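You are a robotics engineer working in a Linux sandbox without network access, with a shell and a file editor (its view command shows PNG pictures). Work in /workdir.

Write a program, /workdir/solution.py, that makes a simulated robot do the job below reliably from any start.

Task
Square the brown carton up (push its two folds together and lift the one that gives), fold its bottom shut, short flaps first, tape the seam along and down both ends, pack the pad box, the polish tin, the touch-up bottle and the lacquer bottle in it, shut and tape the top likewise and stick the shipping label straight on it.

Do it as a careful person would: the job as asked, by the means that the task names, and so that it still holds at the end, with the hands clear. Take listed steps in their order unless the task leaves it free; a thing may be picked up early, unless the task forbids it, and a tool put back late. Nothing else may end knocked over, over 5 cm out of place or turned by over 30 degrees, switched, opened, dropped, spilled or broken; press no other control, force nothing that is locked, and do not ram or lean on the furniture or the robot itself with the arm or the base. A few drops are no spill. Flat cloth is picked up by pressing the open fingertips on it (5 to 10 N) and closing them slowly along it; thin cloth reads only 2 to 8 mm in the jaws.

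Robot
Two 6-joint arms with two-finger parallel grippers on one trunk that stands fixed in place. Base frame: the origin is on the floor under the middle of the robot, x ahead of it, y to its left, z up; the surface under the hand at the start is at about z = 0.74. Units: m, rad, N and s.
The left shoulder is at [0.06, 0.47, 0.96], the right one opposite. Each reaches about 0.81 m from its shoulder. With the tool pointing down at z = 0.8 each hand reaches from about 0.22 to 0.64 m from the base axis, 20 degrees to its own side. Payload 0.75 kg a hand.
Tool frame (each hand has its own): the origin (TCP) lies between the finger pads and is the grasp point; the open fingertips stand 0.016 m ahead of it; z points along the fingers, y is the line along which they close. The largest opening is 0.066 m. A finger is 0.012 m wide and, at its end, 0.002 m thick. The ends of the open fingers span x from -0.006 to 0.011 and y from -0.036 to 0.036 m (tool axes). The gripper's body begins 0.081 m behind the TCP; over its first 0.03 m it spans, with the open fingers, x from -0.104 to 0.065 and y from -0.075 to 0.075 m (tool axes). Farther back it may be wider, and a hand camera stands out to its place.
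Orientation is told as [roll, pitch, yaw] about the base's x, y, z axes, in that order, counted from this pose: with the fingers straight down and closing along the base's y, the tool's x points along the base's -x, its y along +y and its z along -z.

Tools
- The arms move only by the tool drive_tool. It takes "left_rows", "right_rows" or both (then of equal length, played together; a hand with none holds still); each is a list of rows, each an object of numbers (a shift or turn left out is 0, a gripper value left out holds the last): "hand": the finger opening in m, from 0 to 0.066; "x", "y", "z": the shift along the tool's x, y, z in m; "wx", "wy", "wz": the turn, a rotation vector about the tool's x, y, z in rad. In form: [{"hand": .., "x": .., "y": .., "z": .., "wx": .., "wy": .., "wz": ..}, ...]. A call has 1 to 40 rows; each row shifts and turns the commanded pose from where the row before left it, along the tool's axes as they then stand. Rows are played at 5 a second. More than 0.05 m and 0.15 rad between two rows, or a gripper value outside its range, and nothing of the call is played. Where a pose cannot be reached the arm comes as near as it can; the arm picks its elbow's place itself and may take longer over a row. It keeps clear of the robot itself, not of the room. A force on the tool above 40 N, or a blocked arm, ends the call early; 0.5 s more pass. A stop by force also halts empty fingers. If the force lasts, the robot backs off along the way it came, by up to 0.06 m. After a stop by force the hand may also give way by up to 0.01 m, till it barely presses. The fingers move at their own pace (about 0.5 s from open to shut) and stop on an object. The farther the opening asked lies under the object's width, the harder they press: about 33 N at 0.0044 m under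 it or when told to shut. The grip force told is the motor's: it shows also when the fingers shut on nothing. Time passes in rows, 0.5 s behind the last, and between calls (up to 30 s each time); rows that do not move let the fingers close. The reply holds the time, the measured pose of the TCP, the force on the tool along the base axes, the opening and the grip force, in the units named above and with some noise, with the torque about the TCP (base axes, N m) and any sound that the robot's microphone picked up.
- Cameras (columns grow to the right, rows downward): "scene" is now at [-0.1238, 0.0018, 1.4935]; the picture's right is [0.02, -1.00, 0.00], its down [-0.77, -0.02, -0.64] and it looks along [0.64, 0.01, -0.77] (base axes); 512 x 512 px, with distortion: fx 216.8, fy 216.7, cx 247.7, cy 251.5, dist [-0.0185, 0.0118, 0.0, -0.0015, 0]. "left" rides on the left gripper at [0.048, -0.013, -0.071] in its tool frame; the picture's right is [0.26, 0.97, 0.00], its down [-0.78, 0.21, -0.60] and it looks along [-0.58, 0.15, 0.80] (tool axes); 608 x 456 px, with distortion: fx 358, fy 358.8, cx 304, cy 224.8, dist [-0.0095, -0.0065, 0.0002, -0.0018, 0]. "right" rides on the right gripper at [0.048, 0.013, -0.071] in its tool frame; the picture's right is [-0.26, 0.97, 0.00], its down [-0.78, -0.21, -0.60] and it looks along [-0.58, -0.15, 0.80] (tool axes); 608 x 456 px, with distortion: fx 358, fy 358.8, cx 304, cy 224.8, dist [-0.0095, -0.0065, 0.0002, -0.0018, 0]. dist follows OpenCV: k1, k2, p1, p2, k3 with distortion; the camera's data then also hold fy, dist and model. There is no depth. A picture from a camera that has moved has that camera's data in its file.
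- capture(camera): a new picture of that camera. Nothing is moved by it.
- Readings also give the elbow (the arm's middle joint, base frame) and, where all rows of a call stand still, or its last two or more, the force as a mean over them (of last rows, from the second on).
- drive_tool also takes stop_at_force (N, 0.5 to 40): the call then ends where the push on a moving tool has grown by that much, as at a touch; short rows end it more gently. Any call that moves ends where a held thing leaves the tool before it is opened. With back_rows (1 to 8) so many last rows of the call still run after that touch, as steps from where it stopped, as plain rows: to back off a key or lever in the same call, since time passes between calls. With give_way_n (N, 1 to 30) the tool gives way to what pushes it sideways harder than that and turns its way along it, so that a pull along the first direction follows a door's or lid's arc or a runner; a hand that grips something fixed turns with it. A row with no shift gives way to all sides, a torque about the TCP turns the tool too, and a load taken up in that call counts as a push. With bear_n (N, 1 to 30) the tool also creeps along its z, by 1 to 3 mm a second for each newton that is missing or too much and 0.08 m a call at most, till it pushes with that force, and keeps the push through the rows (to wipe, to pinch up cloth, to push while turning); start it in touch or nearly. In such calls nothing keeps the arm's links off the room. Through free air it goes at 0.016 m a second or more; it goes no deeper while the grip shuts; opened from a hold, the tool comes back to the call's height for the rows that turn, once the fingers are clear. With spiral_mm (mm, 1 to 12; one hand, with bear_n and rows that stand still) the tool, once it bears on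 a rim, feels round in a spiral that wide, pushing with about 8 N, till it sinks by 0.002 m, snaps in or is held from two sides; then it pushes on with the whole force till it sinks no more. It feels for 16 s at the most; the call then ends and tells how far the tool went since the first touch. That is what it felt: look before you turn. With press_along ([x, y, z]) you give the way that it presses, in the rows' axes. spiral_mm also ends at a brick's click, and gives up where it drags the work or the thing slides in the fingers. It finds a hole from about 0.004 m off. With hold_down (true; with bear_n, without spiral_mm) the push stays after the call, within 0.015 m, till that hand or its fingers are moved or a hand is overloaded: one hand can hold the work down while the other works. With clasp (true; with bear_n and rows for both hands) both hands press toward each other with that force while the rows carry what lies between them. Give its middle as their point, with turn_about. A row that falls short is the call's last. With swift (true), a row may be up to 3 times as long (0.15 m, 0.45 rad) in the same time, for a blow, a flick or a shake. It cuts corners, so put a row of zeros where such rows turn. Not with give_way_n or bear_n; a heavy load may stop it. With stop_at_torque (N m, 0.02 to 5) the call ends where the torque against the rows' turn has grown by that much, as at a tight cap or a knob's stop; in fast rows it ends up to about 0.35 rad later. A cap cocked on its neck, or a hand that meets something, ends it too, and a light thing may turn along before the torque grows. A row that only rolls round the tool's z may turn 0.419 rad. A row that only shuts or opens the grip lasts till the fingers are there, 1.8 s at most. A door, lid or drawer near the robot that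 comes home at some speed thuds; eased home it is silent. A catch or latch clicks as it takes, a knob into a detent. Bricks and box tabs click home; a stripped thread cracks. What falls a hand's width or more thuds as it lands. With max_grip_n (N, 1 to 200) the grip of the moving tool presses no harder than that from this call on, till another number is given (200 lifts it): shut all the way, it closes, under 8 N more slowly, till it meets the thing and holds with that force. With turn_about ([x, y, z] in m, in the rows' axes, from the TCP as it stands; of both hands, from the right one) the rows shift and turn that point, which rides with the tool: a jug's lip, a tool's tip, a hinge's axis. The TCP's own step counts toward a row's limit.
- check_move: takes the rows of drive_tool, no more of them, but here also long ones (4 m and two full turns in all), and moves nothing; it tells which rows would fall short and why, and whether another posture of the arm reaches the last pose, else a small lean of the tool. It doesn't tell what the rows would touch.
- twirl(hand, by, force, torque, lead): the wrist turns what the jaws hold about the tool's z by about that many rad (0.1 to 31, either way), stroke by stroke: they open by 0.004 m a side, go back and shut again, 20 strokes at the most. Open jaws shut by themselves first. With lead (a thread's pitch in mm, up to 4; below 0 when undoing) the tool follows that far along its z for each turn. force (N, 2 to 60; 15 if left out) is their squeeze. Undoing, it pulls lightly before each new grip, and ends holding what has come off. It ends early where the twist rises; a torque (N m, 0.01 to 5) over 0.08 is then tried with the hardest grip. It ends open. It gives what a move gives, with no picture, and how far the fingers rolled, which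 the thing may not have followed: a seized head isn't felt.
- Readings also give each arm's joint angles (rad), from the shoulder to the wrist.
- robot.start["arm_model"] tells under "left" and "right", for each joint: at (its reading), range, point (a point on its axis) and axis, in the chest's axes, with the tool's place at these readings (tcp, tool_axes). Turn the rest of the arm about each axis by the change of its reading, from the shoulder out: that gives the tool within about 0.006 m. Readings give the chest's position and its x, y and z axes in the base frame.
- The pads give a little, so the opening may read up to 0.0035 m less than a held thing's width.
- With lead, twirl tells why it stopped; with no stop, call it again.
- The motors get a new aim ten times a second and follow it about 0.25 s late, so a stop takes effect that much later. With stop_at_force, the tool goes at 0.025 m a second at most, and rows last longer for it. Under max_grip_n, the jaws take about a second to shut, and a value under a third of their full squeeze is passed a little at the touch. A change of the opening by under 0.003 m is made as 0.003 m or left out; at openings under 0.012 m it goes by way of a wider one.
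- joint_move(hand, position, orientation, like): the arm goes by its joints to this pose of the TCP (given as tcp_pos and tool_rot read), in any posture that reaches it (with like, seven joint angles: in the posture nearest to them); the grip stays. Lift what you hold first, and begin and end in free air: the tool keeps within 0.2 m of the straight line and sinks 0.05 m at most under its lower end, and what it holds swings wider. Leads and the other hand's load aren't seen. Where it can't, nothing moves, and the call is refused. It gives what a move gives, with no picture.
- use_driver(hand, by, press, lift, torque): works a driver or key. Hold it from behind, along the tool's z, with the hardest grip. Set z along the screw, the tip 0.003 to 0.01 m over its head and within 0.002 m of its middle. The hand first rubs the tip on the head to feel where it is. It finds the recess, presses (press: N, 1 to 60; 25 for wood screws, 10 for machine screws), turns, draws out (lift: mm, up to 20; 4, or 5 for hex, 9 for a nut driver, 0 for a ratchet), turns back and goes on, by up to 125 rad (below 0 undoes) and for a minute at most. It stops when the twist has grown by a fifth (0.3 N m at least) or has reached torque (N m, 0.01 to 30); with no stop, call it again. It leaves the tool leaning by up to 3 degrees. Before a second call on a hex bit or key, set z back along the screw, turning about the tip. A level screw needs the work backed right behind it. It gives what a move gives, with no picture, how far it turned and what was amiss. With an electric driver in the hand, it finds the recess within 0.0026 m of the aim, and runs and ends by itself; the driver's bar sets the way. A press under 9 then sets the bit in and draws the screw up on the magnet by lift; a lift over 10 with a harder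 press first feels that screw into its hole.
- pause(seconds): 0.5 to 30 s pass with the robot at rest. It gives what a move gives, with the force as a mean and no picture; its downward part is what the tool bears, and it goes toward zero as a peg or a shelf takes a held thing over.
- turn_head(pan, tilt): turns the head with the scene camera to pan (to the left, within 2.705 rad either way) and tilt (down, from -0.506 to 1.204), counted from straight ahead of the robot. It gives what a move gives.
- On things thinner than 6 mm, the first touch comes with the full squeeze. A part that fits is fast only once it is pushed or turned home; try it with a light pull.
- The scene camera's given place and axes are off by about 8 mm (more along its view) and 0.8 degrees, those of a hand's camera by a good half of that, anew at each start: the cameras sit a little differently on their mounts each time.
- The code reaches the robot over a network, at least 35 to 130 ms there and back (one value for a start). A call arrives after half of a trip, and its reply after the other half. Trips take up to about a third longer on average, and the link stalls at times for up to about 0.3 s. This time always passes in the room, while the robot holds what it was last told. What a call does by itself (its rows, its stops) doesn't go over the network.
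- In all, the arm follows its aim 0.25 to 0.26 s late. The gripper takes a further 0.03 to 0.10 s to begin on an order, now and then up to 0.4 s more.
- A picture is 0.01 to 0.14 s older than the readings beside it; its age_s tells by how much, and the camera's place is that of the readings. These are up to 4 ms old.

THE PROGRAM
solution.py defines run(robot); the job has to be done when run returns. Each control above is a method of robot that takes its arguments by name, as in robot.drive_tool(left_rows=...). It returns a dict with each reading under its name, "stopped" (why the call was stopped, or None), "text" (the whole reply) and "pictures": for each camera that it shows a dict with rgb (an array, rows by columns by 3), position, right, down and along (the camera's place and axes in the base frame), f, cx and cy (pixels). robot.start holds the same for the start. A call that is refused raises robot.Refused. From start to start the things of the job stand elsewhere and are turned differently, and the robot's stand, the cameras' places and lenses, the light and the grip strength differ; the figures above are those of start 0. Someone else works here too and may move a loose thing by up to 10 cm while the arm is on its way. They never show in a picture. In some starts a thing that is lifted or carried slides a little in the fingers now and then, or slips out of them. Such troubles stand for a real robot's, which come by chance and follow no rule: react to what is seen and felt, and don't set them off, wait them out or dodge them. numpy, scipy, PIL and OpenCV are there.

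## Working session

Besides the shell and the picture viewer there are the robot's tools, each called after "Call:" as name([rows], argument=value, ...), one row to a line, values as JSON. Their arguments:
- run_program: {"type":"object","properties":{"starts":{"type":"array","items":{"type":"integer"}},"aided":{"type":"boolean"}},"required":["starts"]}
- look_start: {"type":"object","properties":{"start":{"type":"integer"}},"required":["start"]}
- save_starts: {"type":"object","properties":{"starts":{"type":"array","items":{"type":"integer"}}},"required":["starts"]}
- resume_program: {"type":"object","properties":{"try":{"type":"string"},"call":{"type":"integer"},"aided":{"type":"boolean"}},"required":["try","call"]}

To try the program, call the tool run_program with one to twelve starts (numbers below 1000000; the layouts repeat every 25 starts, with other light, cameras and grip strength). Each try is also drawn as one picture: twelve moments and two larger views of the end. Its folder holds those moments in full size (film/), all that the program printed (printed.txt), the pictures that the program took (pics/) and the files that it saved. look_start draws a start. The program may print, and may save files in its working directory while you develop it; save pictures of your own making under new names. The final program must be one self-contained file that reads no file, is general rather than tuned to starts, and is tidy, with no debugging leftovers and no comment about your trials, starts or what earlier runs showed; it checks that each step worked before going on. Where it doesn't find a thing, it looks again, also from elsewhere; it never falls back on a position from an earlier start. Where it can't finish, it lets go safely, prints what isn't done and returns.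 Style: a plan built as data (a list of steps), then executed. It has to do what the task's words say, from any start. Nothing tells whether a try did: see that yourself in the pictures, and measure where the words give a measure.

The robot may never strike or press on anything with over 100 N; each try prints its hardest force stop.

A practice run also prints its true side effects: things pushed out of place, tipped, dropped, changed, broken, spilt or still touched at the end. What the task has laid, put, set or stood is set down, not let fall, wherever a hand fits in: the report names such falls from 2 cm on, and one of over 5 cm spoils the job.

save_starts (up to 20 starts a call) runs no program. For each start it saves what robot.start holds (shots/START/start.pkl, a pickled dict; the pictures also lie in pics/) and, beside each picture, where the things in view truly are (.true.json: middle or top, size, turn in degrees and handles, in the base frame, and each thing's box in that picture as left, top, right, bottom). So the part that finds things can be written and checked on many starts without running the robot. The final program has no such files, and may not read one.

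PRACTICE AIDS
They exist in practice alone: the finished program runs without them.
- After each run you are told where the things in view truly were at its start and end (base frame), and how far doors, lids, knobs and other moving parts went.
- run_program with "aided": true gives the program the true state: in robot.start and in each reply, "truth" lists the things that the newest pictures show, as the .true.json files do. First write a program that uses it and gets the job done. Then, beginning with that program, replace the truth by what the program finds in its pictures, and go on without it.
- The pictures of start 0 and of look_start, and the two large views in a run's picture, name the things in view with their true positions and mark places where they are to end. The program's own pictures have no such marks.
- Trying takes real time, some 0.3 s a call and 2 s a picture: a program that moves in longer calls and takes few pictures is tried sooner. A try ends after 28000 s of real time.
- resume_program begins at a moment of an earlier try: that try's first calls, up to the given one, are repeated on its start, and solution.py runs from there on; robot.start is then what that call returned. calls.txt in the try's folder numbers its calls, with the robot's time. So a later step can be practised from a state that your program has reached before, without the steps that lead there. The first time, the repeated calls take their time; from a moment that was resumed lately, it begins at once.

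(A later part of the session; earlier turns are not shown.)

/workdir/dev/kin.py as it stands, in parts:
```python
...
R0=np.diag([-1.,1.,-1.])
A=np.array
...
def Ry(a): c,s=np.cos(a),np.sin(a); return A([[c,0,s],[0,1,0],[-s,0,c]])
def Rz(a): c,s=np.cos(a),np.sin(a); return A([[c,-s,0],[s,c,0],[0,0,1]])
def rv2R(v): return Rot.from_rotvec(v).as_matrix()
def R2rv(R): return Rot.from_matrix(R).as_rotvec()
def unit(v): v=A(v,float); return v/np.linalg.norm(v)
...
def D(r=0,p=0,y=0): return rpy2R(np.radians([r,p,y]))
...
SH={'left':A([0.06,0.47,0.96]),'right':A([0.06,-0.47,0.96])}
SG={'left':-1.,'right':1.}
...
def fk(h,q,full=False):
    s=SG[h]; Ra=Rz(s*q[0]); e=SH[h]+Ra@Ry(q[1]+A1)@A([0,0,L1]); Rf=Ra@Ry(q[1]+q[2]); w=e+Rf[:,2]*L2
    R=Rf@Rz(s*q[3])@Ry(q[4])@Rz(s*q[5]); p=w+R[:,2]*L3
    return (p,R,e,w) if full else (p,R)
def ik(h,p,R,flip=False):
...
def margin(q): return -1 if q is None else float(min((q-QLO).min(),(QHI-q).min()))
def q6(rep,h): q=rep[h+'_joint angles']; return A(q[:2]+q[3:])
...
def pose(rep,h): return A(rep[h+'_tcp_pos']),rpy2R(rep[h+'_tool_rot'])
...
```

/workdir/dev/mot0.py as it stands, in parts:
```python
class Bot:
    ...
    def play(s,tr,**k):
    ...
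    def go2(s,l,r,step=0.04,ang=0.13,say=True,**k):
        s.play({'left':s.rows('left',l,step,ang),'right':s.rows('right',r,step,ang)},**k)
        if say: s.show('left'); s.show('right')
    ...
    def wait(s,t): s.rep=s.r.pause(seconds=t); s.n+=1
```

View /tmp/m.png

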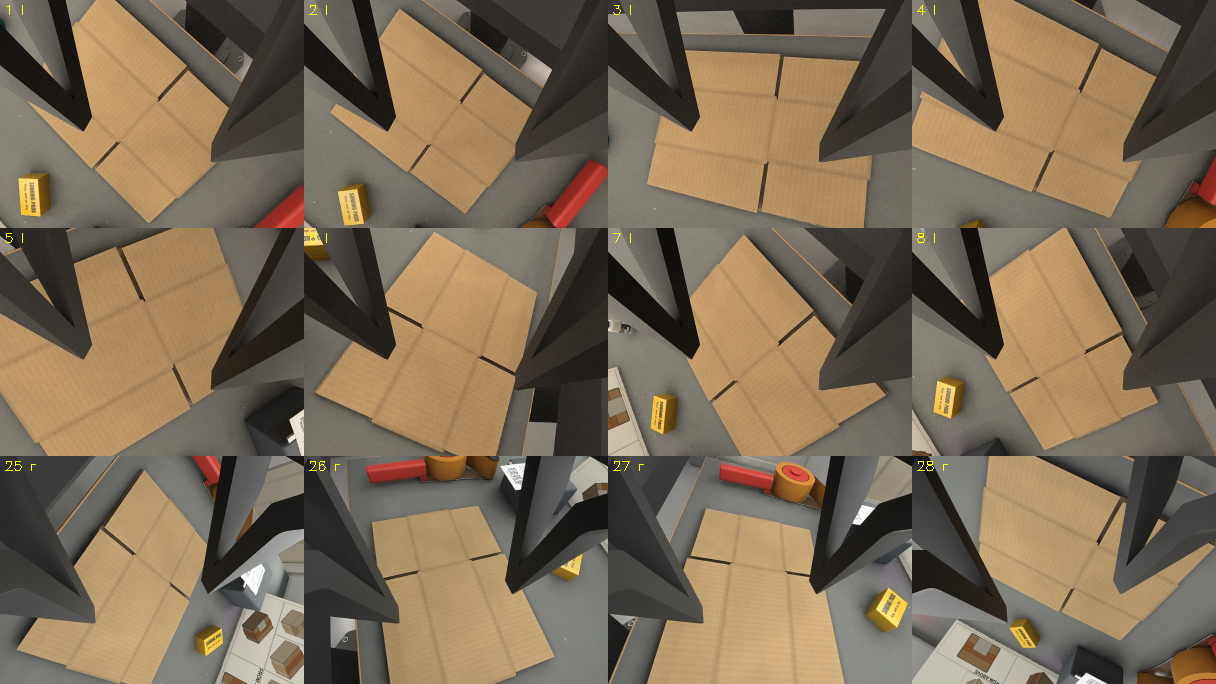

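```bash
cd /workdir; cat > dev/vis0.py <<'E'
class Cam:
    def __init__(s,pic):
        s.rgb=pic['rgb']; s.p=A(pic['position'],float); M=np.c_[pic['right'],pic['down'],pic['along']]
        U,_,V=np.linalg.svd(M); s.R=U@V; s.f=A([pic['f'],pic['fy']]); s.c=A([pic['cx'],pic['cy']]); s.dist=A(pic['dist'],float)
        s.K=A([[s.f[0],0,s.c[0]],[0,s.f[1],s.c[1]],[0,0,1]])
    def proj(s,P,p=None,R=None):
        p=s.p if p is None else p; R=s.R if R is None else R
        X=(A(P,float)-p)@R; z=np.maximum(X[...,2],1e-3); x=np.clip(X[...,0]/z,-3,3); y=np.clip(X[...,1]/z,-3,3); r=np.minimum(x*x+y*y,2.5)
        k1,k2,p1,p2,k3=s.dist; g=1+k1*r+k2*r*r
        return np.stack([x*g+2*p1*x*y+p2*(r+2*x*x),y*g+p1*(r+2*y*y)+2*p2*x*y],-1)*s.f+s.c
    def ray(s,uv):
        n=cv2.undistortPoints(A(uv,float).reshape(-1,1,2),s.K,s.dist).reshape(-1,2); return np.c_[n,np.ones(len(n))]@s.R.T
    def onz(s,uv,z):
        d=s.ray(uv); return s.p+d*((z-s.p[2])/d[:,2])[:,None]
def loadall(f):
    o=[];f=open(f,'rb')
    while 1:
        try:o.append(pickle.load(f))
        except EOFError: return o
import glob
def caps(n,st=''): return [pickle.load(open(f,'rb')) for f in sorted(glob.glob(glob.glob('/workdir/runs/%03d_start%s*'%(n,st))[0]+'/cap*.pkl'))]
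np.set_printoptions(suppress=True,linewidth=200)
E
cat > dev/cal.py <<'E'
exec(open('/workdir/dev/kin.py').read()); exec(open('/workdir/dev/vis0.py').read())
from scipy.optimize import least_squares
from scipy.ndimage import map_coordinates
def calib_run(n,st):
    C=caps(n,st); t={x['name']:x for x in C[0]['truth']}
    yaw=np.radians(t['brown carton inside']['yaw']+90)
    bw=A(t['brown carton back wall']['centre']); lw=A(t['brown carton left wall']['centre'])
    a=A(t['brown carton back bottom flap']['centre']); c=A(t['brown carton back top flap']['centre'])
    yaw=np.arctan2(*(c-a)[[1,0]]); 
    O=((bw+Rz(yaw)@[0,.1,0])+(lw-Rz(yaw)@[0,.07,0]))/2; O[2]=0.74
    W=lambda P:A(P)@Rz(yaw).T+O
    # groups of alternative 3D edges (outermost wins), outward dir
    E=[]
    for s in(1,-1):
        E.append(([( [s*.121,-.19,z],[s*.121,-.01,z]) for z in(.0125,.0095)]+[([s*.1175,-.19,.004],[s*.1175,-.01,.001])],[s,0,0],'sil'))
        E.append(([( [s*.121,.01,z],[s*.121,.13,z]) for z in(.0,.003)]+[([s*.1175,.01,.0118],[s*.1175,.13,.0075])],[s,0,0],'sil'))
        E.append(([([s*.06,.0015,.011],[s*.11,.0015,.011])],[0,1,0],'slit'))
    E.append(([([-.04,-.2,z],[.04,-.2,z]) for z in(.005,.0125)],[0,-1,0],'sil'))
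    E.append(([([-.04,.14,z],[.04,.14,z]) for z in(.0,.007)],[0,1,0],'sil'))
    out=[]
    for d in C:
        cam=Cam(d['pic']); im=cv2.GaussianBlur(cam.rgb.astype(np.float32),(0,0),0.8); br=(im[...,0]-im[...,2])/(im.sum(-1)+30)*3; lum=im.mean(-1)
        dark=(lum<75)&(br<0.25); dark=cv2.morphologyEx(dark.astype(np.uint8),cv2.MORPH_OPEN,np.ones((11,11))); dark=cv2.dilate(dark,np.ones((9,9)))
        x=np.zeros(6); piv=O
        def P(x): R=rv2R(x[:3]); return cam.p+x[3:],R@cam.R
        for rng in(45,30,16,8,5,4):
            p,R=P(x); pts=[];nr=[];tg=[]
            for alts,o,kind in E:
                m=24 if kind=='sil' and abs(o[0]) else 12
                T=np.linspace(0,1,m)[:,None]; Q=A([W(A(a)+(A(b)-A(a))*T) for a,b in alts])
                U=cam.proj(Q,p,R); tn=U[0,-1]-U[0,0]; nn=unit([-tn[1],tn[0]])
                if nn@(cam.proj(Q[0,0]+Rz(yaw)@A(o)*0.002,p,R)-U[0,0])<0: nn=-nn
                k=np.argmax(U@nn,0); Q=Q[k,np.arange(m)]; U=U[k,np.arange(m)]
                s=np.arange(-rng,rng+.1,0.5)
                for q,u in zip(Q,U):
                    S=u+s[:,None]*nn
                    if not(3<u[0]<lum.shape[1]-4 and 3<u[1]<lum.shape[0]-4): continue
                    if kind=='sil':
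                        g=-np.gradient(map_coordinates(br,S.T[::-1],order=1,mode='nearest')); th=0.02
                    else:
                        v=map_coordinates(lum,S.T[::-1],order=1,mode='nearest'); g=cv2.GaussianBlur((v.max()-v)[None],(0,0),2)[0]; th=30
                    i=np.argmax(g)
                    if g[i]<th or i in(0,len(s)-1): continue
                    v=S[i]; vi=np.clip(v.astype(int),0,A(lum.shape[::-1])-1)
                    if dark[vi[1],vi[0]]: continue
                    pts.append(q);nr.append(nn);tg.append(v)
            pts,nr,tg=A(pts),A(nr),A(tg)
            f=lambda x:np.r_[((cam.proj(pts,*P(x))-tg)*nr).sum(1),x[:3]/0.06*rng/4,x[3:]/0.012*rng/4]
            r=least_squares(f,x,loss='cauchy',f_scale=max(rng/6,0.7),x_scale=[.01]*3+[.003]*3); x=r.x
        res=r.fun[:-6]; p,R=P(x)
        out.append(dict(cam=d['cam'],rep=d['rep'],p0=cam.p,R0=cam.R,p=p,R=R,n=int((abs(res)<1.5).sum()),N=len(res),pts=pts[abs(res)<2],nr=nr[abs(res)<2],tg=tg[abs(res)<2],c=cam))
    return out
if __name__=='__main__':
  for st in(1,2):
    o=calib_run(8,st); pickle.dump([{k:v for k,v in x.items() if k!='c'}|dict(intr=(x['c'].f,x['c'].c,x['c'].dist)) for x in o],open('/tmp/cal%d.pkl'%st,'wb'))
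    for x in o[:8]+o[23:30]:
        h=x['cam']
        if h=='scene': print(np.round((x['p']-x['p0'])*1000),np.round(np.degrees(R2rv(x['R']@x['R0'].T)),1),x['n']); continue
        pt,Rt=pose(x['rep'],h); dR=x['R']@x['R0'].T; tcp=x['p']+dR@(pt-x['p0'])
        print(h[0],np.round(q6(x['rep'],h),1),'tcp err',np.round((tcp-pt)*1000),'rot base',np.round(np.degrees(R2rv(dR)),1),'tool',np.round(np.degrees(Rt.T@R2rv(dR)),1),x['n'],x['N'])
E
python3 dev/cal.py
```

```text
Traceback (most recent call last):
  File "/workdir/dev/cal.py", line 55, in <module>
    o=calib_run(8,st); pickle.dump([{k:v for k,v in x.items() if k!='c'}|dict(intr=(x['c'].f,x['c'].c,x['c'].dist)) for x in o],open('/tmp/cal%d.pkl'%st,'wb'))
  File "/workdir/dev/cal.py", line 7, in calib_run
    bw=A(t['brown carton back wall']['centre']); lw=A(t['brown carton left wall']['centre'])
         ~^^^^^^^^^^^^^^^^^^^^^^^^^^
KeyError: 'brown carton back wall'
```

```bash
cd /workdir; sed -i "s/t={x\['name'\]:x for x in C\[0\]\['truth'\]}/t={x['name']:x for d in C for x in d['truth']}/" dev/cal.py; python3 dev/cal.py
```

```text
[   3. -176.    1.] [-6.2 -2.3  7. ] 40
l [ 1.2  0.3  1.6 -0.7  1.5 -1.1] tcp err [-16.  -0. -18.] rot base [ 2.  -2.9 -2.9] tool [-2.   3.5  2.2] 113 118
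l [ 1.2  0.3  1.5 -0.7  1.6 -1.3] tcp err [-14.  -0. -16.] rot base [ 1.8 -2.2 -3.1] tool [-1.5  3.   2.6] 123 126
l [ 1.   0.2  1.8 -0.5  0.8 -1.9] tcp err [ 1.  1. -9.] rot base [ 0.8 -0.6 -3.6] tool [-1.   0.2  3.6] 102 114
l [ 1.2  0.6  1.4 -0.8  1.5 -1.5] tcp err [ 7.  3. -8.] rot base [ 1.6  2.4 -3.2] tool [-0.8 -1.1  4.1] 107 112
l [ 1.2  0.4  1.8 -1.   0.8 -2. ] tcp err [ 1.  1. -7.] rot base [ 1.8 -0.2 -3.5] tool [-1.1  0.6  3.8] 74 82
l [ 0.6  0.6  1.3  0.1  1.7 -0.8] tcp err [-18.  -3.  -8.] rot base [-1.7 -4.3 -3.1] tool [-4.6 -1.2  2.9] 107 115
l [ 1.3  0.2  1.9 -0.8  1.2 -0.6] tcp err [ -1.   5. -15.] rot base [ 0.4 -0.5 -3.3] tool [-2.  -0.5  2.6] 94 112
r [ 1.5  0.5  1.5 -1.1  1.3 -1.1] tcp err [-0.  7. 15.] rot base [-1.2 -1.   3.2] tool [ 2.2  0.7 -2.7] 113 116
r [ 1.2  0.5  1.4 -0.7  0.6 -2.1] tcp err [1. 9. 8.] rot base [-2.7 -1.6  3.2] tool [ 0.2 -0.2 -4.5] 87 87
r [ 1.5  0.8  0.9 -0.8  1.7 -0.7] tcp err [-3.  9. 13.] rot base [-1.2 -1.5  2.7] tool [ 2.4  0.7 -2.1] 106 109
r [ 1.1  0.8  0.6 -0.1  1.8 -0.4] tcp err [0. 4. 7.] rot base [-0.9 -2.3  2.2] tool [ 2.7  0.7 -1.7] 87 88
r [ 1.1  0.5  1.3 -0.2  1.3 -0.6] tcp err [3. 3. 7.] rot base [-1.  -2.1  3.7] tool [ 2.   0.7 -3.7] 93 93
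r [ 1.5  0.7  1.3 -1.3  1.1 -1.7] tcp err [-11.  13.  11.] rot base [-2.4 -2.6  2.3] tool [-0.2  2.2 -3.6] 91 91
r [ 1.4  0.5  1.5 -1.2  1.  -1.4] tcp err [-1.  7. 15.] rot base [-1.4 -0.9  3.3] tool [ 2.   0.7 -3. ] 91 97
[ 3.  4. -8.] [-0.5  0.6 -0.7] 125
l [ 1.3  0.5  1.3 -0.7  1.6 -1.1] tcp err [-9.  4. -9.] rot base [-2.6  1.4  1.7] tool [ 0.1 -2.6 -2.2] 94 103
l [ 1.3  0.5  1.2 -0.7  1.7 -1.4] tcp err [-9.  4. -9.] rot base [-2.4  1.6  1.4] tool [-0.2 -2.6 -1.9] 96 107
l [ 1.1  0.3  1.6 -0.5  0.9 -1.8] tcp err [-1.  2. -6.] rot base [-1.9  3.4  1.8] tool [-0.6 -3.2 -2.7] 97 99
l [ 1.3  0.8  1.  -0.7  1.6 -1.6] tcp err [-6.  2. -9.] rot base [-1.5  2.1  1.6] tool [ 0.1 -2.7 -1.3] 88 93
l [ 1.3  0.5  1.6 -0.9  0.9 -2. ] tcp err [-3.  7. -7.] rot base [-0.9  2.3  2.3] tool [-0.5 -2.2 -2.5] 104 104
l [ 0.8  0.6  1.1  0.2  1.8 -0.7] tcp err [-5. -3. -6.] rot base [-3.3  0.7  2.6] tool [ 1.6 -3.9 -1. ] 81 90
l [ 1.4  0.3  1.7 -0.7  1.3 -0.6] tcp err [-4. -0. -4.] rot base [-1.4  2.9  1.9] tool [ 2.4 -2.3 -1.7] 84 85
r [0.8 0.7 0.9 0.7 1.7 0.8] tcp err [ 1. -5.  2.] rot base [ 1.4  3.5 -0.8] tool [-2.1  3.2  0.9] 108 112
r [0.8 0.7 1.  0.6 1.5 1. ] tcp err [ 1. -3.  3.] rot base [ 1.2  3.9 -1.4] tool [-1.3  3.6  1.9] 106 108
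r [0.7 0.8 0.9 0.9 1.6 1.2] tcp err [-0. -4.  8.] rot base [ 1.9  3.1 -0.7] tool [-0.7  3.6  0.9] 91 92
r [0.7 1.  0.7 0.9 1.7 0.8] tcp err [ 2. -5.  7.] rot base [ 1.8  3.5 -0.7] tool [-2.   3.4  0.9] 104 105
r [0.6 1.  0.7 1.  1.5 1.6] tcp err [ 1. -4. 11.] rot base [ 2.1  3.5 -0.7] tool [1.  3.7 1.5] 82 84
r [0.7 0.7 1.2 0.9 1.1 1.6] tcp err [1. 1. 7.] rot base [ 1.9  3.7 -1.5] tool [0.8 3.1 3. ] 87 87
r [0.9 0.5 1.4 0.6 0.7 2.2] tcp err [ 2.  1. -3.] rot base [ 1.   4.2 -2. ] tool [1.8 0.8 4.3] 94 96
```

```bash
cd /workdir; cat > dev/cal2.py <<'E'
exec(open('/workdir/dev/kin.py').read()); exec(open('/workdir/dev/vis0.py').read())
from scipy.optimize import least_squares
def axes(h,q):
    s=SG[h]; p,R,e,w=fk(h,q,True); Ra=Rz(s*q[0]); Rf=Ra@Ry(q[1]+q[2]); R4=Rf@Rz(s*q[3])
    return [(SH[h],A([0,0,s])),(SH[h],Ra[:,1]),(e,Ra[:,1]),(w,s*Rf[:,2]),(w,R4[:,1]),(w,s*R[:,2])]
def grav(h,q):
    p,R,e,w=fk(h,q,True); ms=[(0.8,SH[h]+(e-SH[h])*0.68,1),(0.32,e+(w-e)*0.35,2),(0.41,e+(w-e)*0.8,3),(0.12,w+R[:,2]*0.045,4),(0.6,w+R[:,2]*0.105-R[:,0]*0.015,5)]
    return A([sum(np.cross(c-o,[0,0,-9.81*m])@a for m,c,k in ms if k>=j) for j,(o,a) in enumerate(axes(h,q))])
if __name__=='__main__':
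 for st in(1,2):
  D_=pickle.load(open('/tmp/cal%d.pkl'%st,'rb'))
  for h in('left','right'):
    V=[x for x in D_ if x['cam']==h and x['n']>0.85*x['N'] and x['n']>60]
    for x in V:
        c=Cam.__new__(Cam); c.f,c.c,c.dist=x['intr']; x['c']=c
        pt,Rt=pose(x['rep'],h); x['q']=ik(h,pt,Rt); x['cp']=Rt.T@(x['p0']-pt); x['cR']=Rt.T@x['R0']; x['g']=grav(h,x['q'])
    def model(x,th,mode):
        q=x['q']+th[:6]
        if mode>=1: q=q+np.r_[0,th[12:17]]*x['g']
        if mode>=2: q=q+np.r_[0,th[17:22]]*np.tanh(x['g']/0.03)
        p,R=fk(h,q)
        if mode>=3: Rb=rv2R(th[22:25]); p=SH[h]+Rb@(p-SH[h])+th[25:28]; R=Rb@R
        return p+R@(x['cp']+th[9:12]),R@x['cR']@rv2R(th[6:9])
    for mode,n in((0,12),(1,17),(2,22),(3,28)):
        sg=np.r_[[.05]*6,[.01]*3,[.004]*3,.01,.01,.05,.05,.2,[.02]*5,[.02]*3,[.01]*3][:n]
        f=lambda th:np.concatenate([((x['c'].proj(x['pts'],*model(x,th,mode))-x['tg'])*x['nr']).sum(1) for x in V]+[th/sg*2])
        r=least_squares(f,np.zeros(n),loss='soft_l1',x_scale=sg); th=r.x
        print(st,h,len(V),mode,'med',np.round(np.median(abs(r.fun)),2),'rms',np.round(r.fun.std(),2),'dq',np.round(np.degrees(th[:6]),1),'cam',np.round(np.degrees(th[6:9]),1),np.round(th[9:12]*1e3),'flex',np.round(np.degrees(th[12:17]),1),'play',np.round(np.degrees(th[17:22]),1),np.round(np.degrees(th[22:25]),1),np.round(th[25:]*1e3))
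E
python3 dev/cal2.py
```

```text
1 left 19 0 med 0.54 rms 0.96 dq [-0.2 -0.1  0.5  0.2 -0.9 -3.2] cam [-0.1  0.2  0.6] [-2. -2.  8.] flex [] play [] [] []
1 left 19 1 med 0.49 rms 0.93 dq [-0.2 -0.4  0.3  0.2 -1.  -3.4] cam [-0.   0.2  0.6] [-2. -2.  8.] flex [0.  0.1 0.1 0.2 2.1] play [] [] []
1 left 19 2 med 0.46 rms 0.91 dq [-0.2 -0.4  0.2  0.2 -1.  -3.5] cam [-0.   0.3  0.4] [-3. -1.  8.] flex [ 0.   0.1  0.3 -0.   1.6] play [-0.1  0.  -0.1  0.   0. ] [] []
1 left 19 3 med 0.46 rms 0.87 dq [-0.5 -0.5  0.4  0.2 -1.  -3.6] cam [-0.   0.3  0.7] [-3. -1.  8.] flex [ 0.   0.1  0.1 -0.2  0.2] play [-0.1  0.1 -0.1  0.1  0.1] [ 0.1 -0.3  0.1] [-4. -2. -3.]
1 right 22 0 med 0.39 rms 0.72 dq [ 1.   0.1 -0.3 -2.9 -0.2 -1.5] cam [-0.5  0.6  0.1] [ 2. -2. -2.] flex [] play [] [] []
1 right 22 1 med 0.36 rms 0.68 dq [ 1.   0.8 -0.7 -2.9 -0.1 -1.5] cam [-0.7  0.5  0.1] [ 3. -1. -4.] flex [-0.   0.  -0.4 -0.4  0.5] play [] [] []
1 right 22 2 med 0.36 rms 0.67 dq [ 1.   0.7 -0.7 -2.9 -0.1 -1.5] cam [-0.7  0.5  0.1] [ 3. -1. -4.] flex [-0.   0.  -0.5 -0.6 -3.1] play [ 0.1 -0.1  0.   0.   0.2] [] []
1 right 22 3 med 0.34 rms 0.63 dq [ 0.9  0.2 -0.1 -3.  -0.1 -1.6] cam [-0.7  0.3  0.1] [ 3.  0. -4.] flex [ 0.  -0.  -0.  -0.4 -1.3] play [ 0.  -0.  -0.1  0.   0.1] [0.1 0.2 0.1] [1. 3. 1.]
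2 left 21 0 med 0.75 rms 1.13 dq [-0.5  0.2  0.1  2.  -0.5  0.9] cam [-0.  -0.5 -0.5] [-6.  1. -2.] flex [] play [] [] []
2 left 21 1 med 0.56 rms 1.0 dq [-0.5 -1.1  0.6  2.  -0.7  0.7] cam [ 0.2 -0.3 -0.6] [-7.  1.  0.] flex [0.1 0.  0.7 0.1 4.7] play [] [] []
2 left 21 2 med 0.55 rms 0.99 dq [-0.5 -1.   0.5  2.  -0.7  0.7] cam [ 0.1 -0.3 -0.5] [-7.  1.  0.] flex [0.1 0.  0.6 0.2 2.5] play [-0.1  0.1  0.  -0.   0.1] [] []
2 left 21 3 med 0.44 rms 0.77 dq [-0.6  0.   0.   1.9 -0.6  0.8] cam [-0.1 -0.4 -0.3] [-6.  0. -0.] flex [-0.  -0.1 -0.3  0.1  2.5] play [ 0.   0.   0.  -0.  -0.1] [-0.5  0.3  0.1] [-3.  4. -4.]
2 right 22 0 med 0.4 rms 0.71 dq [-1.7 -0.1 -0.5  3.7  2.   0.5] cam [-0.1 -0.4 -0.1] [-3. -3.  8.] flex [] play [] [] []
2 right 22 1 med 0.37 rms 0.63 dq [-1.7  0.7 -1.   3.7  2.1  0.5] cam [-0.2 -0.2 -0. ] [-2. -3.  7.] flex [-0.1  0.1 -0.3 -0.3 -3.6] play [] [] []
2 right 22 2 med 0.36 rms 0.63 dq [-1.7  0.7 -0.8  3.7  2.1  0.6] cam [-0.2 -0.2 -0. ] [-2. -3.  7.] flex [-0.1  0.  -0.4 -0.3 -4.4] play [ 0.1 -0.1  0.   0.   0. ] [] []
2 right 22 3 med 0.31 rms 0.55 dq [-1.1  1.1 -0.7  3.8  2.   0.7] cam [-0.   0.1  0.1] [-2. -5.  7.] flex [-0.   0.1  0.1 -0.1  2.2] play [ 0.1 -0.1 -0.   0.  -0.2] [ 0.3 -0.4 -0.1] [ 4. -1.  3.]
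```

```bash
cd /workdir; cat > dev/exp.py <<'E'
def run(robot):
    b=Bot(robot); rng=np.random.default_rng(2)
    b.go2([([0.3,0.3,1.0],D())],[([0.3,-0.3,1.0],D())],say=False)
    out=[]
    for k in range(10):
        while 1:
            p=A([rng.uniform(.27,.55),rng.uniform(.17,.4),rng.uniform(.92,1.05)]); e=[rng.uniform(-30,30),rng.uniform(-45,10),rng.uniform(-60,20)]
            q=ik('left',p,D(*e))
            if margin(q)>0.25 and q[4]>0.4 and abs(q[3])<1.4 and q[2]>0.6: break
        b.go2([(p,D(*e))],[(p*[1,-1,1],D(-e[0],e[1],-e[2]))],say=False)
        for j in range(5):
            sg=rng.choice([-1,1],6); n=[4,4,8,4,4][j]; v=[0.012,0.012,0.006,0.025,0.012][j]
            tr={h:[fk(h,q+sg*v*i)+(None,) for i in range(1,n+1)] for h in SH}; q=q+sg*v*n
            b.play(tr)
            r={h:(q.copy(),sg,v,ik(h,*pose(b.rep,h))-q,b.rep[h+'_ft_force'],b.rep[h+'_ft_torque']) for h in SH}
            if j==4:
                b.wait(2); r['after']={h:ik(h,*pose(b.rep,h))-q for h in SH}
            out.append(r)
    pickle.dump(out,open('servo.pkl','wb'))
E
cat dev/kin.py dev/mot0.py dev/exp.py > solution.py
```

```text
(no output)
```

Call:
run_program(starts=[1,2])

```text
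start 1: the program ran to its end; ended at 128 s after 71 calls; force stops 0; side effects: none; picture: runs/009_start1/film.png
truly, at the start (base frame, m): brown carton middle [0.363, 0.145, 0.742], turned -90.0 degrees; pad box middle [0.604, 0.056, 0.754], turned 46.0 degrees; brown carton inside top [0.318, 0.145, 0.813], turned -90.0 degrees; polish tin middle [0.437, -0.235, 0.753], turned 12.0 degrees; touch-up bottle middle [0.598, -0.302, 0.777], turned -30.0 degrees; lacquer bottle middle [0.612, -0.198, 0.777], turned -174.0 degrees; shipping label middle [0.576, 0.24, 0.815], turned -90.0 degrees; brown carton back wall middle [0.363, 0.005, 0.751], turned to 178.0 degrees (shut 90.0, open 0.0); brown carton back bottom flap middle [0.277, 0.005, 0.751], turned to 0.0 degrees (shut 90.0, open 0.0); brown carton left bottom flap middle [0.28, 0.175, 0.748], turned to 0.0 degrees (shut 90.0, open 0.0); brown carton back top flap middle [0.449, 0.005, 0.751], turned to 0.0 degrees (shut 90.0, open 0.0); brown carton left wall middle [0.363, 0.175, 0.748], turned to 2.0 degrees (shut 90.0, open 0.0); brown carton front bottom flap middle [0.277, 0.145, 0.742], turned to 0.0 degrees (shut 90.0, open 0.0); brown carton left top flap middle [0.445, 0.175, 0.748], turned to 0.0 degrees (shut 90.0, open 0.0); brown carton front top flap middle [0.449, 0.145, 0.742], turned to 0.0 degrees (shut 90.0, open 0.0); red tape gun middle [0.406, 0.384, 0.769], turned 2.0 degrees
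truly, at the end (base frame, m): brown carton middle [0.363, 0.145, 0.742], turned -90.0 degrees; pad box middle [0.604, 0.056, 0.754], turned 46.0 degrees; brown carton inside top [0.318, 0.145, 0.813], turned -90.0 degrees; polish tin middle [0.437, -0.235, 0.753], turned 12.0 degrees; touch-up bottle middle [0.598, -0.302, 0.777], turned -30.0 degrees; lacquer bottle middle [0.612, -0.198, 0.777], turned -174.0 degrees; shipping label middle [0.576, 0.24, 0.815], turned -90.0 degrees; red tape gun middle [0.406, 0.384, 0.769], turned 2.0 degrees; label feeder middle [0.614, 0.24, 0.777], turned -90.0 degrees; brown carton left top flap middle [0.445, 0.175, 0.748], turned to 0.0 degrees (shut 90.0, open 0.0); brown carton left wall middle [0.363, 0.175, 0.748], turned to 2.0 degrees (shut 90.0, open 0.0); brown carton front top flap middle [0.449, 0.145, 0.742], turned to 0.0 degrees (shut 90.0, open 0.0); brown carton left bottom flap middle [0.28, 0.175, 0.748], turned to 0.0 degrees (shut 90.0, open 0.0); brown carton front bottom flap middle [0.277, 0.145, 0.742], turned to 0.0 degrees (shut 90.0, open 0.0); brown carton right top flap middle [0.445, -0.025, 0.744], turned to -0.0 degrees (shut 90.0, open 0.0); brown carton right wall middle [0.363, -0.025, 0.744], turned to 2.0 degrees (shut 90.0, open 0.0)
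truly, parts that move: brown carton back wall turns from 90 (shut) to 0 (open) degrees: 178 at the start, 178 to 178 on the way, 178 at the end; brown carton back bottom flap turns from 90 (shut) to 0 (open) degrees: 0 at the start, 0 to 0 on the way, 0 at the end; brown carton left bottom flap turns from 90 (shut) to 0 (open) degrees: 0 at the start, 0 to 0 on the way, 0 at the end; brown carton back top flap turns from 90 (shut) to 0 (open) degrees: 0 at the start, 0 to 0 on the way, 0 at the end; brown carton left wall turns from 90 (shut) to 0 (open) degrees: 2 at the start, 2 to 2 on the way, 2 at the end; brown carton front bottom flap turns from 90 (shut) to 0 (open) degrees: 0 at the start, 0 to 0 on the way, 0 at the end; brown carton left top flap turns from 90 (shut) to 0 (open) degrees: 0 at the start, 0 to 0 on the way, 0 at the end; brown carton front top flap turns from 90 (shut) to 0 (open) degrees: 0 at the start, 0 to 0 on the way, 0 at the end

start 2: the program ran to its end; ended at 125 s after 71 calls; force stops 0; side effects: none; picture: runs/009_start2/film.png
truly, at the start (base frame, m): brown carton middle [0.359, 0.084, 0.742], turned -109.0 degrees; pad box middle [0.601, -0.129, 0.754], turned -170.0 degrees; brown carton inside top [0.317, 0.098, 0.813], turned -109.0 degrees; polish tin middle [0.481, -0.236, 0.753], turned 7.0 degrees; touch-up bottle middle [0.594, -0.033, 0.777], turned 13.0 degrees; lacquer bottle middle [0.526, -0.047, 0.777], turned -132.0 degrees; shipping label middle [0.578, 0.234, 0.815], turned -75.0 degrees; brown carton left wall middle [0.369, 0.112, 0.748], turned to 2.0 degrees (shut 90.0, open 0.0); brown carton left bottom flap middle [0.292, 0.139, 0.748], turned to 0.0 degrees (shut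 90.0, open 0.0); brown carton left top flap middle [0.447, 0.085, 0.748], turned to 0.0 degrees (shut 90.0, open 0.0); brown carton front bottom flap middle [0.278, 0.112, 0.742], turned to 0.0 degrees (shut 90.0, open 0.0); brown carton back wall middle [0.313, -0.048, 0.751], turned to 178.0 degrees (shut 90.0, open 0.0); brown carton back top flap middle [0.395, -0.077, 0.751], turned to 0.0 degrees (shut 90.0, open 0.0); brown carton front top flap middle [0.441, 0.055, 0.742], turned to 0.0 degrees (shut 90.0, open 0.0); brown carton back bottom flap middle [0.232, -0.02, 0.751], turned to 0.0 degrees (shut 90.0, open 0.0); red tape gun middle [0.415, 0.418, 0.769], turned -5.0 degrees
truly, at the end (base frame, m): brown carton middle [0.359, 0.084, 0.742], turned -109.0 degrees; pad box middle [0.601, -0.129, 0.754], turned -170.0 degrees; brown carton inside top [0.317, 0.098, 0.813], turned -109.0 degrees; polish tin middle [0.481, -0.236, 0.753], turned 7.0 degrees; touch-up bottle middle [0.594, -0.033, 0.777], turned 13.0 degrees; lacquer bottle middle [0.526, -0.047, 0.777], turned -132.0 degrees; shipping label middle [0.578, 0.234, 0.815], turned -75.0 degrees; red tape gun middle [0.415, 0.418, 0.769], turned -5.0 degrees; label feeder middle [0.615, 0.244, 0.777], turned -75.0 degrees; brown carton left wall middle [0.369, 0.112, 0.748], turned to 2.0 degrees (shut 90.0, open 0.0); brown carton left top flap middle [0.447, 0.085, 0.748], turned to 0.0 degrees (shut 90.0, open 0.0); brown carton left bottom flap middle [0.292, 0.139, 0.748], turned to 0.0 degrees (shut 90.0, open 0.0); brown carton back top flap middle [0.395, -0.077, 0.751], turned to 0.0 degrees (shut 90.0, open 0.0); brown carton front top flap middle [0.441, 0.055, 0.742], turned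 to 0.0 degrees (shut 90.0, open 0.0); brown carton front bottom flap middle [0.278, 0.112, 0.742], turned to 0.0 degrees (shut 90.0, open 0.0); brown carton back wall middle [0.313, -0.048, 0.751], turned to 178.0 degrees (shut 90.0, open 0.0)
truly, parts that move: brown carton left wall turns from 90 (shut) to 0 (open) degrees: 2 at the start, 2 to 2 on the way, 2 at the end; brown carton left bottom flap turns from 90 (shut) to 0 (open) degrees: 0 at the start, 0 to 0 on the way, 0 at the end; brown carton left top flap turns from 90 (shut) to 0 (open) degrees: 0 at the start, 0 to 0 on the way, 0 at the end; brown carton front bottom flap turns from 90 (shut) to 0 (open) degrees: 0 at the start, 0 to 0 on the way, 0 at the end; brown carton back wall turns from 90 (shut) to 0 (open) degrees: 178 at the start, 178 to 178 on the way, 178 at the end; brown carton back top flap turns from 90 (shut) to 0 (open) degrees: 0 at the start, 0 to 0 on the way, 0 at the end; brown carton front top flap turns from 90 (shut) to 0 (open) degrees: 0 at the start, 0 to 0 on the way, 0 at the end; brown carton back bottom flap turns from 90 (shut) to 0 (open) degrees: 0 at the start, 0 to 0 on the way, 0 at the end
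```

```bash
cd /workdir; cat > /tmp/t.py <<'E'
exec(open('dev/cal2.py').read().split("if __name__")[0])
for st in (1,2):
  o=pickle.load(open('runs/009_start%d/servo.pkl'%st,'rb'))
  for h in SH:
    q=A([r[h][0] for r in o]); sg=A([r[h][1] for r in o]); v=A([r[h][2] for r in o]); e=A([r[h][3] for r in o])*1e3; g=A([grav(h,x) for x in q])
    s=''
    for j in range(6):
        X=np.c_[-sg[:,j],g[:,j],-sg[:,j]*abs(g[:,j])] if j in(1,2,3,4) else np.c_[-sg[:,j]]
        c=np.linalg.lstsq(X,e[:,j],rcond=None)[0]; s+=' | %s r%.1f'%(np.round(c,1),(X@c-e[:,j]).std())
    print(st,h[0],s); 
    print('   by speed',[np.round(np.mean((-e*sg)[v==x],0),0) for x in(0.006,0.012,0.025)],'creep',np.round(np.mean([(r['after'][h]-r[h][3])*r[h][1] for r in o if 'after' in r],0)*1e3,1),'g',np.round(g.mean(0),1),np.round(g.std(0),1))
E
python3 /tmp/t.py
```

```text
1 l  | [3.] r3.0 | [3.2 1.9 2. ] r5.2 | [-2.4 -1.1  2.2] r9.1 | [  9.3 -15.6 -19.2] r7.7 | [ 6.  13.7 -8.8] r6.2 | [3.5] r7.3
   by speed [array([ 3., 11.,  6., -1.,  1.,  1.]), array([ 3., 14.,  6.,  7.,  5.,  5.]), array([ 3., 17.,  2.,  6.,  5.,  2.])] creep [0.3 1.5 2.1 1.1 1.4 0.4] g [ 0.   5.5  3.4 -0.   0.1  0. ] [0.  1.8 0.3 0.2 0.2 0. ]
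1 r  | [2.1] r3.7 | [3.9 0.8 1.4] r5.5 | [5.6 0.6 0. ] r6.8 | [ 10.  -21.2 -27.8] r8.5 | [2.7 0.7 6.6] r5.2 | [1.8] r8.4
   by speed [array([ 1., 11.,  3., -0.,  3., -0.]), array([ 3., 11.,  6.,  6.,  5.,  2.]), array([ 2., 17.,  6.,  6.,  3.,  3.])] creep [0.3 1.1 2.8 1.  0.6 0.4] g [ 0.   5.5  3.4 -0.   0.1  0. ] [0.  1.8 0.3 0.2 0.2 0. ]
2 l  | [1.8] r2.8 | [2.9 1.  1.8] r4.4 | [-0.2  0.2  1.8] r5.4 | [  7.4 -14.2 -10.5] r7.2 | [3.3 5.6 3.4] r4.6 | [3.] r6.9
   by speed [array([ 2., 11.,  6.,  4.,  2.,  1.]), array([ 2., 12.,  6.,  5.,  4.,  3.]), array([ 2., 16.,  4.,  6.,  4.,  5.])] creep [0.2 1.  2.3 0.3 1.1 1.5] g [ 0.   5.5  3.4 -0.   0.1  0. ] [0.  1.8 0.3 0.2 0.2 0. ]
2 r  | [1.8] r2.8 | [4.6 1.2 1.4] r4.1 | [ 9.8  0.2 -1.1] r5.0 | [  9.7 -21.4 -28.6] r9.3 | [2.7 5.2 3. ] r3.8 | [3.] r8.6
   by speed [array([ 2., 11.,  4.,  0.,  1., -1.]), array([ 2., 12.,  6.,  4.,  4.,  4.]), array([ 1., 15.,  7.,  7.,  3.,  5.])] creep [0.3 1.3 2.7 0.7 1.3 0.6] g [ 0.   5.5  3.4 -0.   0.1  0. ] [0.  1.8 0.3 0.2 0.2 0. ]
```

```bash
cd /workdir; cat > /tmp/t.py <<'E'
exec(open('dev/cal2.py').read().split("if __name__")[0])
for st in (1,2):
  o=pickle.load(open('runs/009_start%d/servo.pkl'%st,'rb'))
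  for h in SH:
    q=A([r[h][0] for r in o]); sg=A([r[h][1] for r in o]); e=A([r[h][3] for r in o]); g=A([grav(h,x) for x in q])
    P=[fk(h,x) for x in q]; p0=P[0][0]
    def f(x):
        R=rv2R(x[:3]); qc=A([ik(h,p0+R@(p-p0)+x[3:6],R@r) for p,r in P])
        return ((q+e-qc)-(-sg*(x[6:12]+np.r_[0,x[12],0,0,0,0]*g)+np.r_[0,x[13:17],0]*g)).ravel()*1e3
    r=least_squares(f,np.zeros(17),x_scale=0.01); print(st,h,np.round(r.x*1e3,1),np.round(r.fun.reshape(-1,6).std(0),1))
    if st==1 and h=='left':
        for i in range(10,25): print(sg[i],np.round(e[i]*1e3),np.round(r.fun.reshape(-1,6)[i]),np.round(q[i],2))
E
python3 /tmp/t.py
```

```text
1 left [-15.5 -12.7  -0.5   1.   -0.7   6.9   2.8   2.5   5.5   3.8   4.3   3.1   2.    3.3   2.7  10.8  -0.1] [2.7 4.  6.9 4.4 5.1 5.5]
[-1 -1  1 -1  1  1] [ -4.  24. -11.  17.   5.  -6.] [-3. -2. -4.  2.  4.  2.] [ 0.24  0.24  1.43  0.24  1.35 -0.49]
[ 1 -1 -1  1 -1  1] [-8. 27. -5.  5. 17. -3.] [-1.  2. -9. -1.  7.  4.] [ 0.28  0.2   1.38  0.29  1.3  -0.44]
[-1 -1  1  1  1  1] [ 3. 24. -8.  3.  1. -1.] [ 6.  0. -1. -4.  0.  7.] [ 0.24  0.15  1.43  0.34  1.35 -0.4 ]
[-1  1  1 -1 -1 -1] [ 1. -7. -3. 15.  9.  3.] [ 1. -5.  3. -1. -1.  6.] [ 0.14  0.25  1.53  0.24  1.25 -0.5 ]
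[ 1 -1 -1 -1  1  1] [-11.  15.  22.  19. -11. -10.] [ -3. -10.  17.   3. -11.  -1.] [ 0.18  0.2   1.48  0.19  1.29 -0.45]
[ 1  1  1  1 -1  1] [-4. -9. -1.  2. -1. -8.] [ 0.  1.  4.  5. -7. -2.] [ 0.8  -0.16  2.05  0.39  0.85  0.2 ]
[ 1  1 -1  1  1  1] [ -3. -11.  12.  -1.  -6.  -2.] [ 2. -2.  6.  3. -4.  3.] [ 0.85 -0.11  2.    0.43  0.9   0.25]
[-1  1  1  1  1 -1] [ 5. -9.  2. -3. -9.  3.] [ 3.  1.  7.  1. -8.  2.] [ 0.8  -0.06  2.05  0.48  0.94  0.2 ]
[-1  1  1  1 -1 -1] [-2. -7. -4.  6.  4. -6.] [-4.  3.  3.  9. -5. -7.] [0.7  0.04 2.15 0.58 0.84 0.1 ]
[ 1 -1 -1  1 -1  1] [-4. 17.  6.  1. -1. -2.] [ 0.  4.  1.  5. -9.  3.] [ 0.75 -0.01  2.1   0.63  0.8   0.15]
[ 1  1 -1 -1 -1 -1] [ -1. -10.   7.  -0.  12.   8.] [ 4.  1.  0. -0.  7.  5.] [ 1.13 -0.25  2.54 -1.17  0.42  1.13]
[-1 -1  1 -1  1 -1] [ -2.   1.  -6.  14.  -3. -17.] [ -3.  -2.  -1.  14.   1. -20.] [ 1.08 -0.3   2.59 -1.22  0.46  1.08]
[ 1  1  1 -1  1 -1] [ -0.  -6.  -4. -14.   2.  20.] [  6.   6.   2. -15.   5.  16.] [ 1.13 -0.25  2.63 -1.27  0.51  1.03]
[ 1 -1  1 -1  1 -1] [ -9.   6.  -5. -12.  -9.  15.] [-2.  6. -0. -9. -6. 10.] [ 1.23 -0.35  2.73 -1.37  0.61  0.93]
[-1  1 -1 -1  1  1] [ -0.  -9.   3.   8.  -2. -11.] [ 0.  3. -3.  9.  0. -9.] [ 1.18 -0.3   2.69 -1.42  0.66  0.98]
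1 right [ 15.6 -13.9   0.1   0.2   0.3   6.8   2.1   3.2   6.    3.1   4.1   1.1   1.5   2.9   2.7   9.8  -4.1] [3.1 4.2 6.2 4.  4.6 5.7]
2 left [-13.7 -15.4   1.    0.4  -0.6   7.    2.    2.9   6.2   3.7   4.4   2.4   1.7   3.    2.8  11.   -0.9] [2.2 2.2 3.2 3.6 3.2 4.4]
2 right [ 15.6 -15.3   0.8   0.3   0.5   6.5   1.8   3.9   6.4   3.1   3.4   2.    1.4   3.3   2.1  13.8   5. ] [2.1 2.3 3.5 3.6 3.1 4.6]
```

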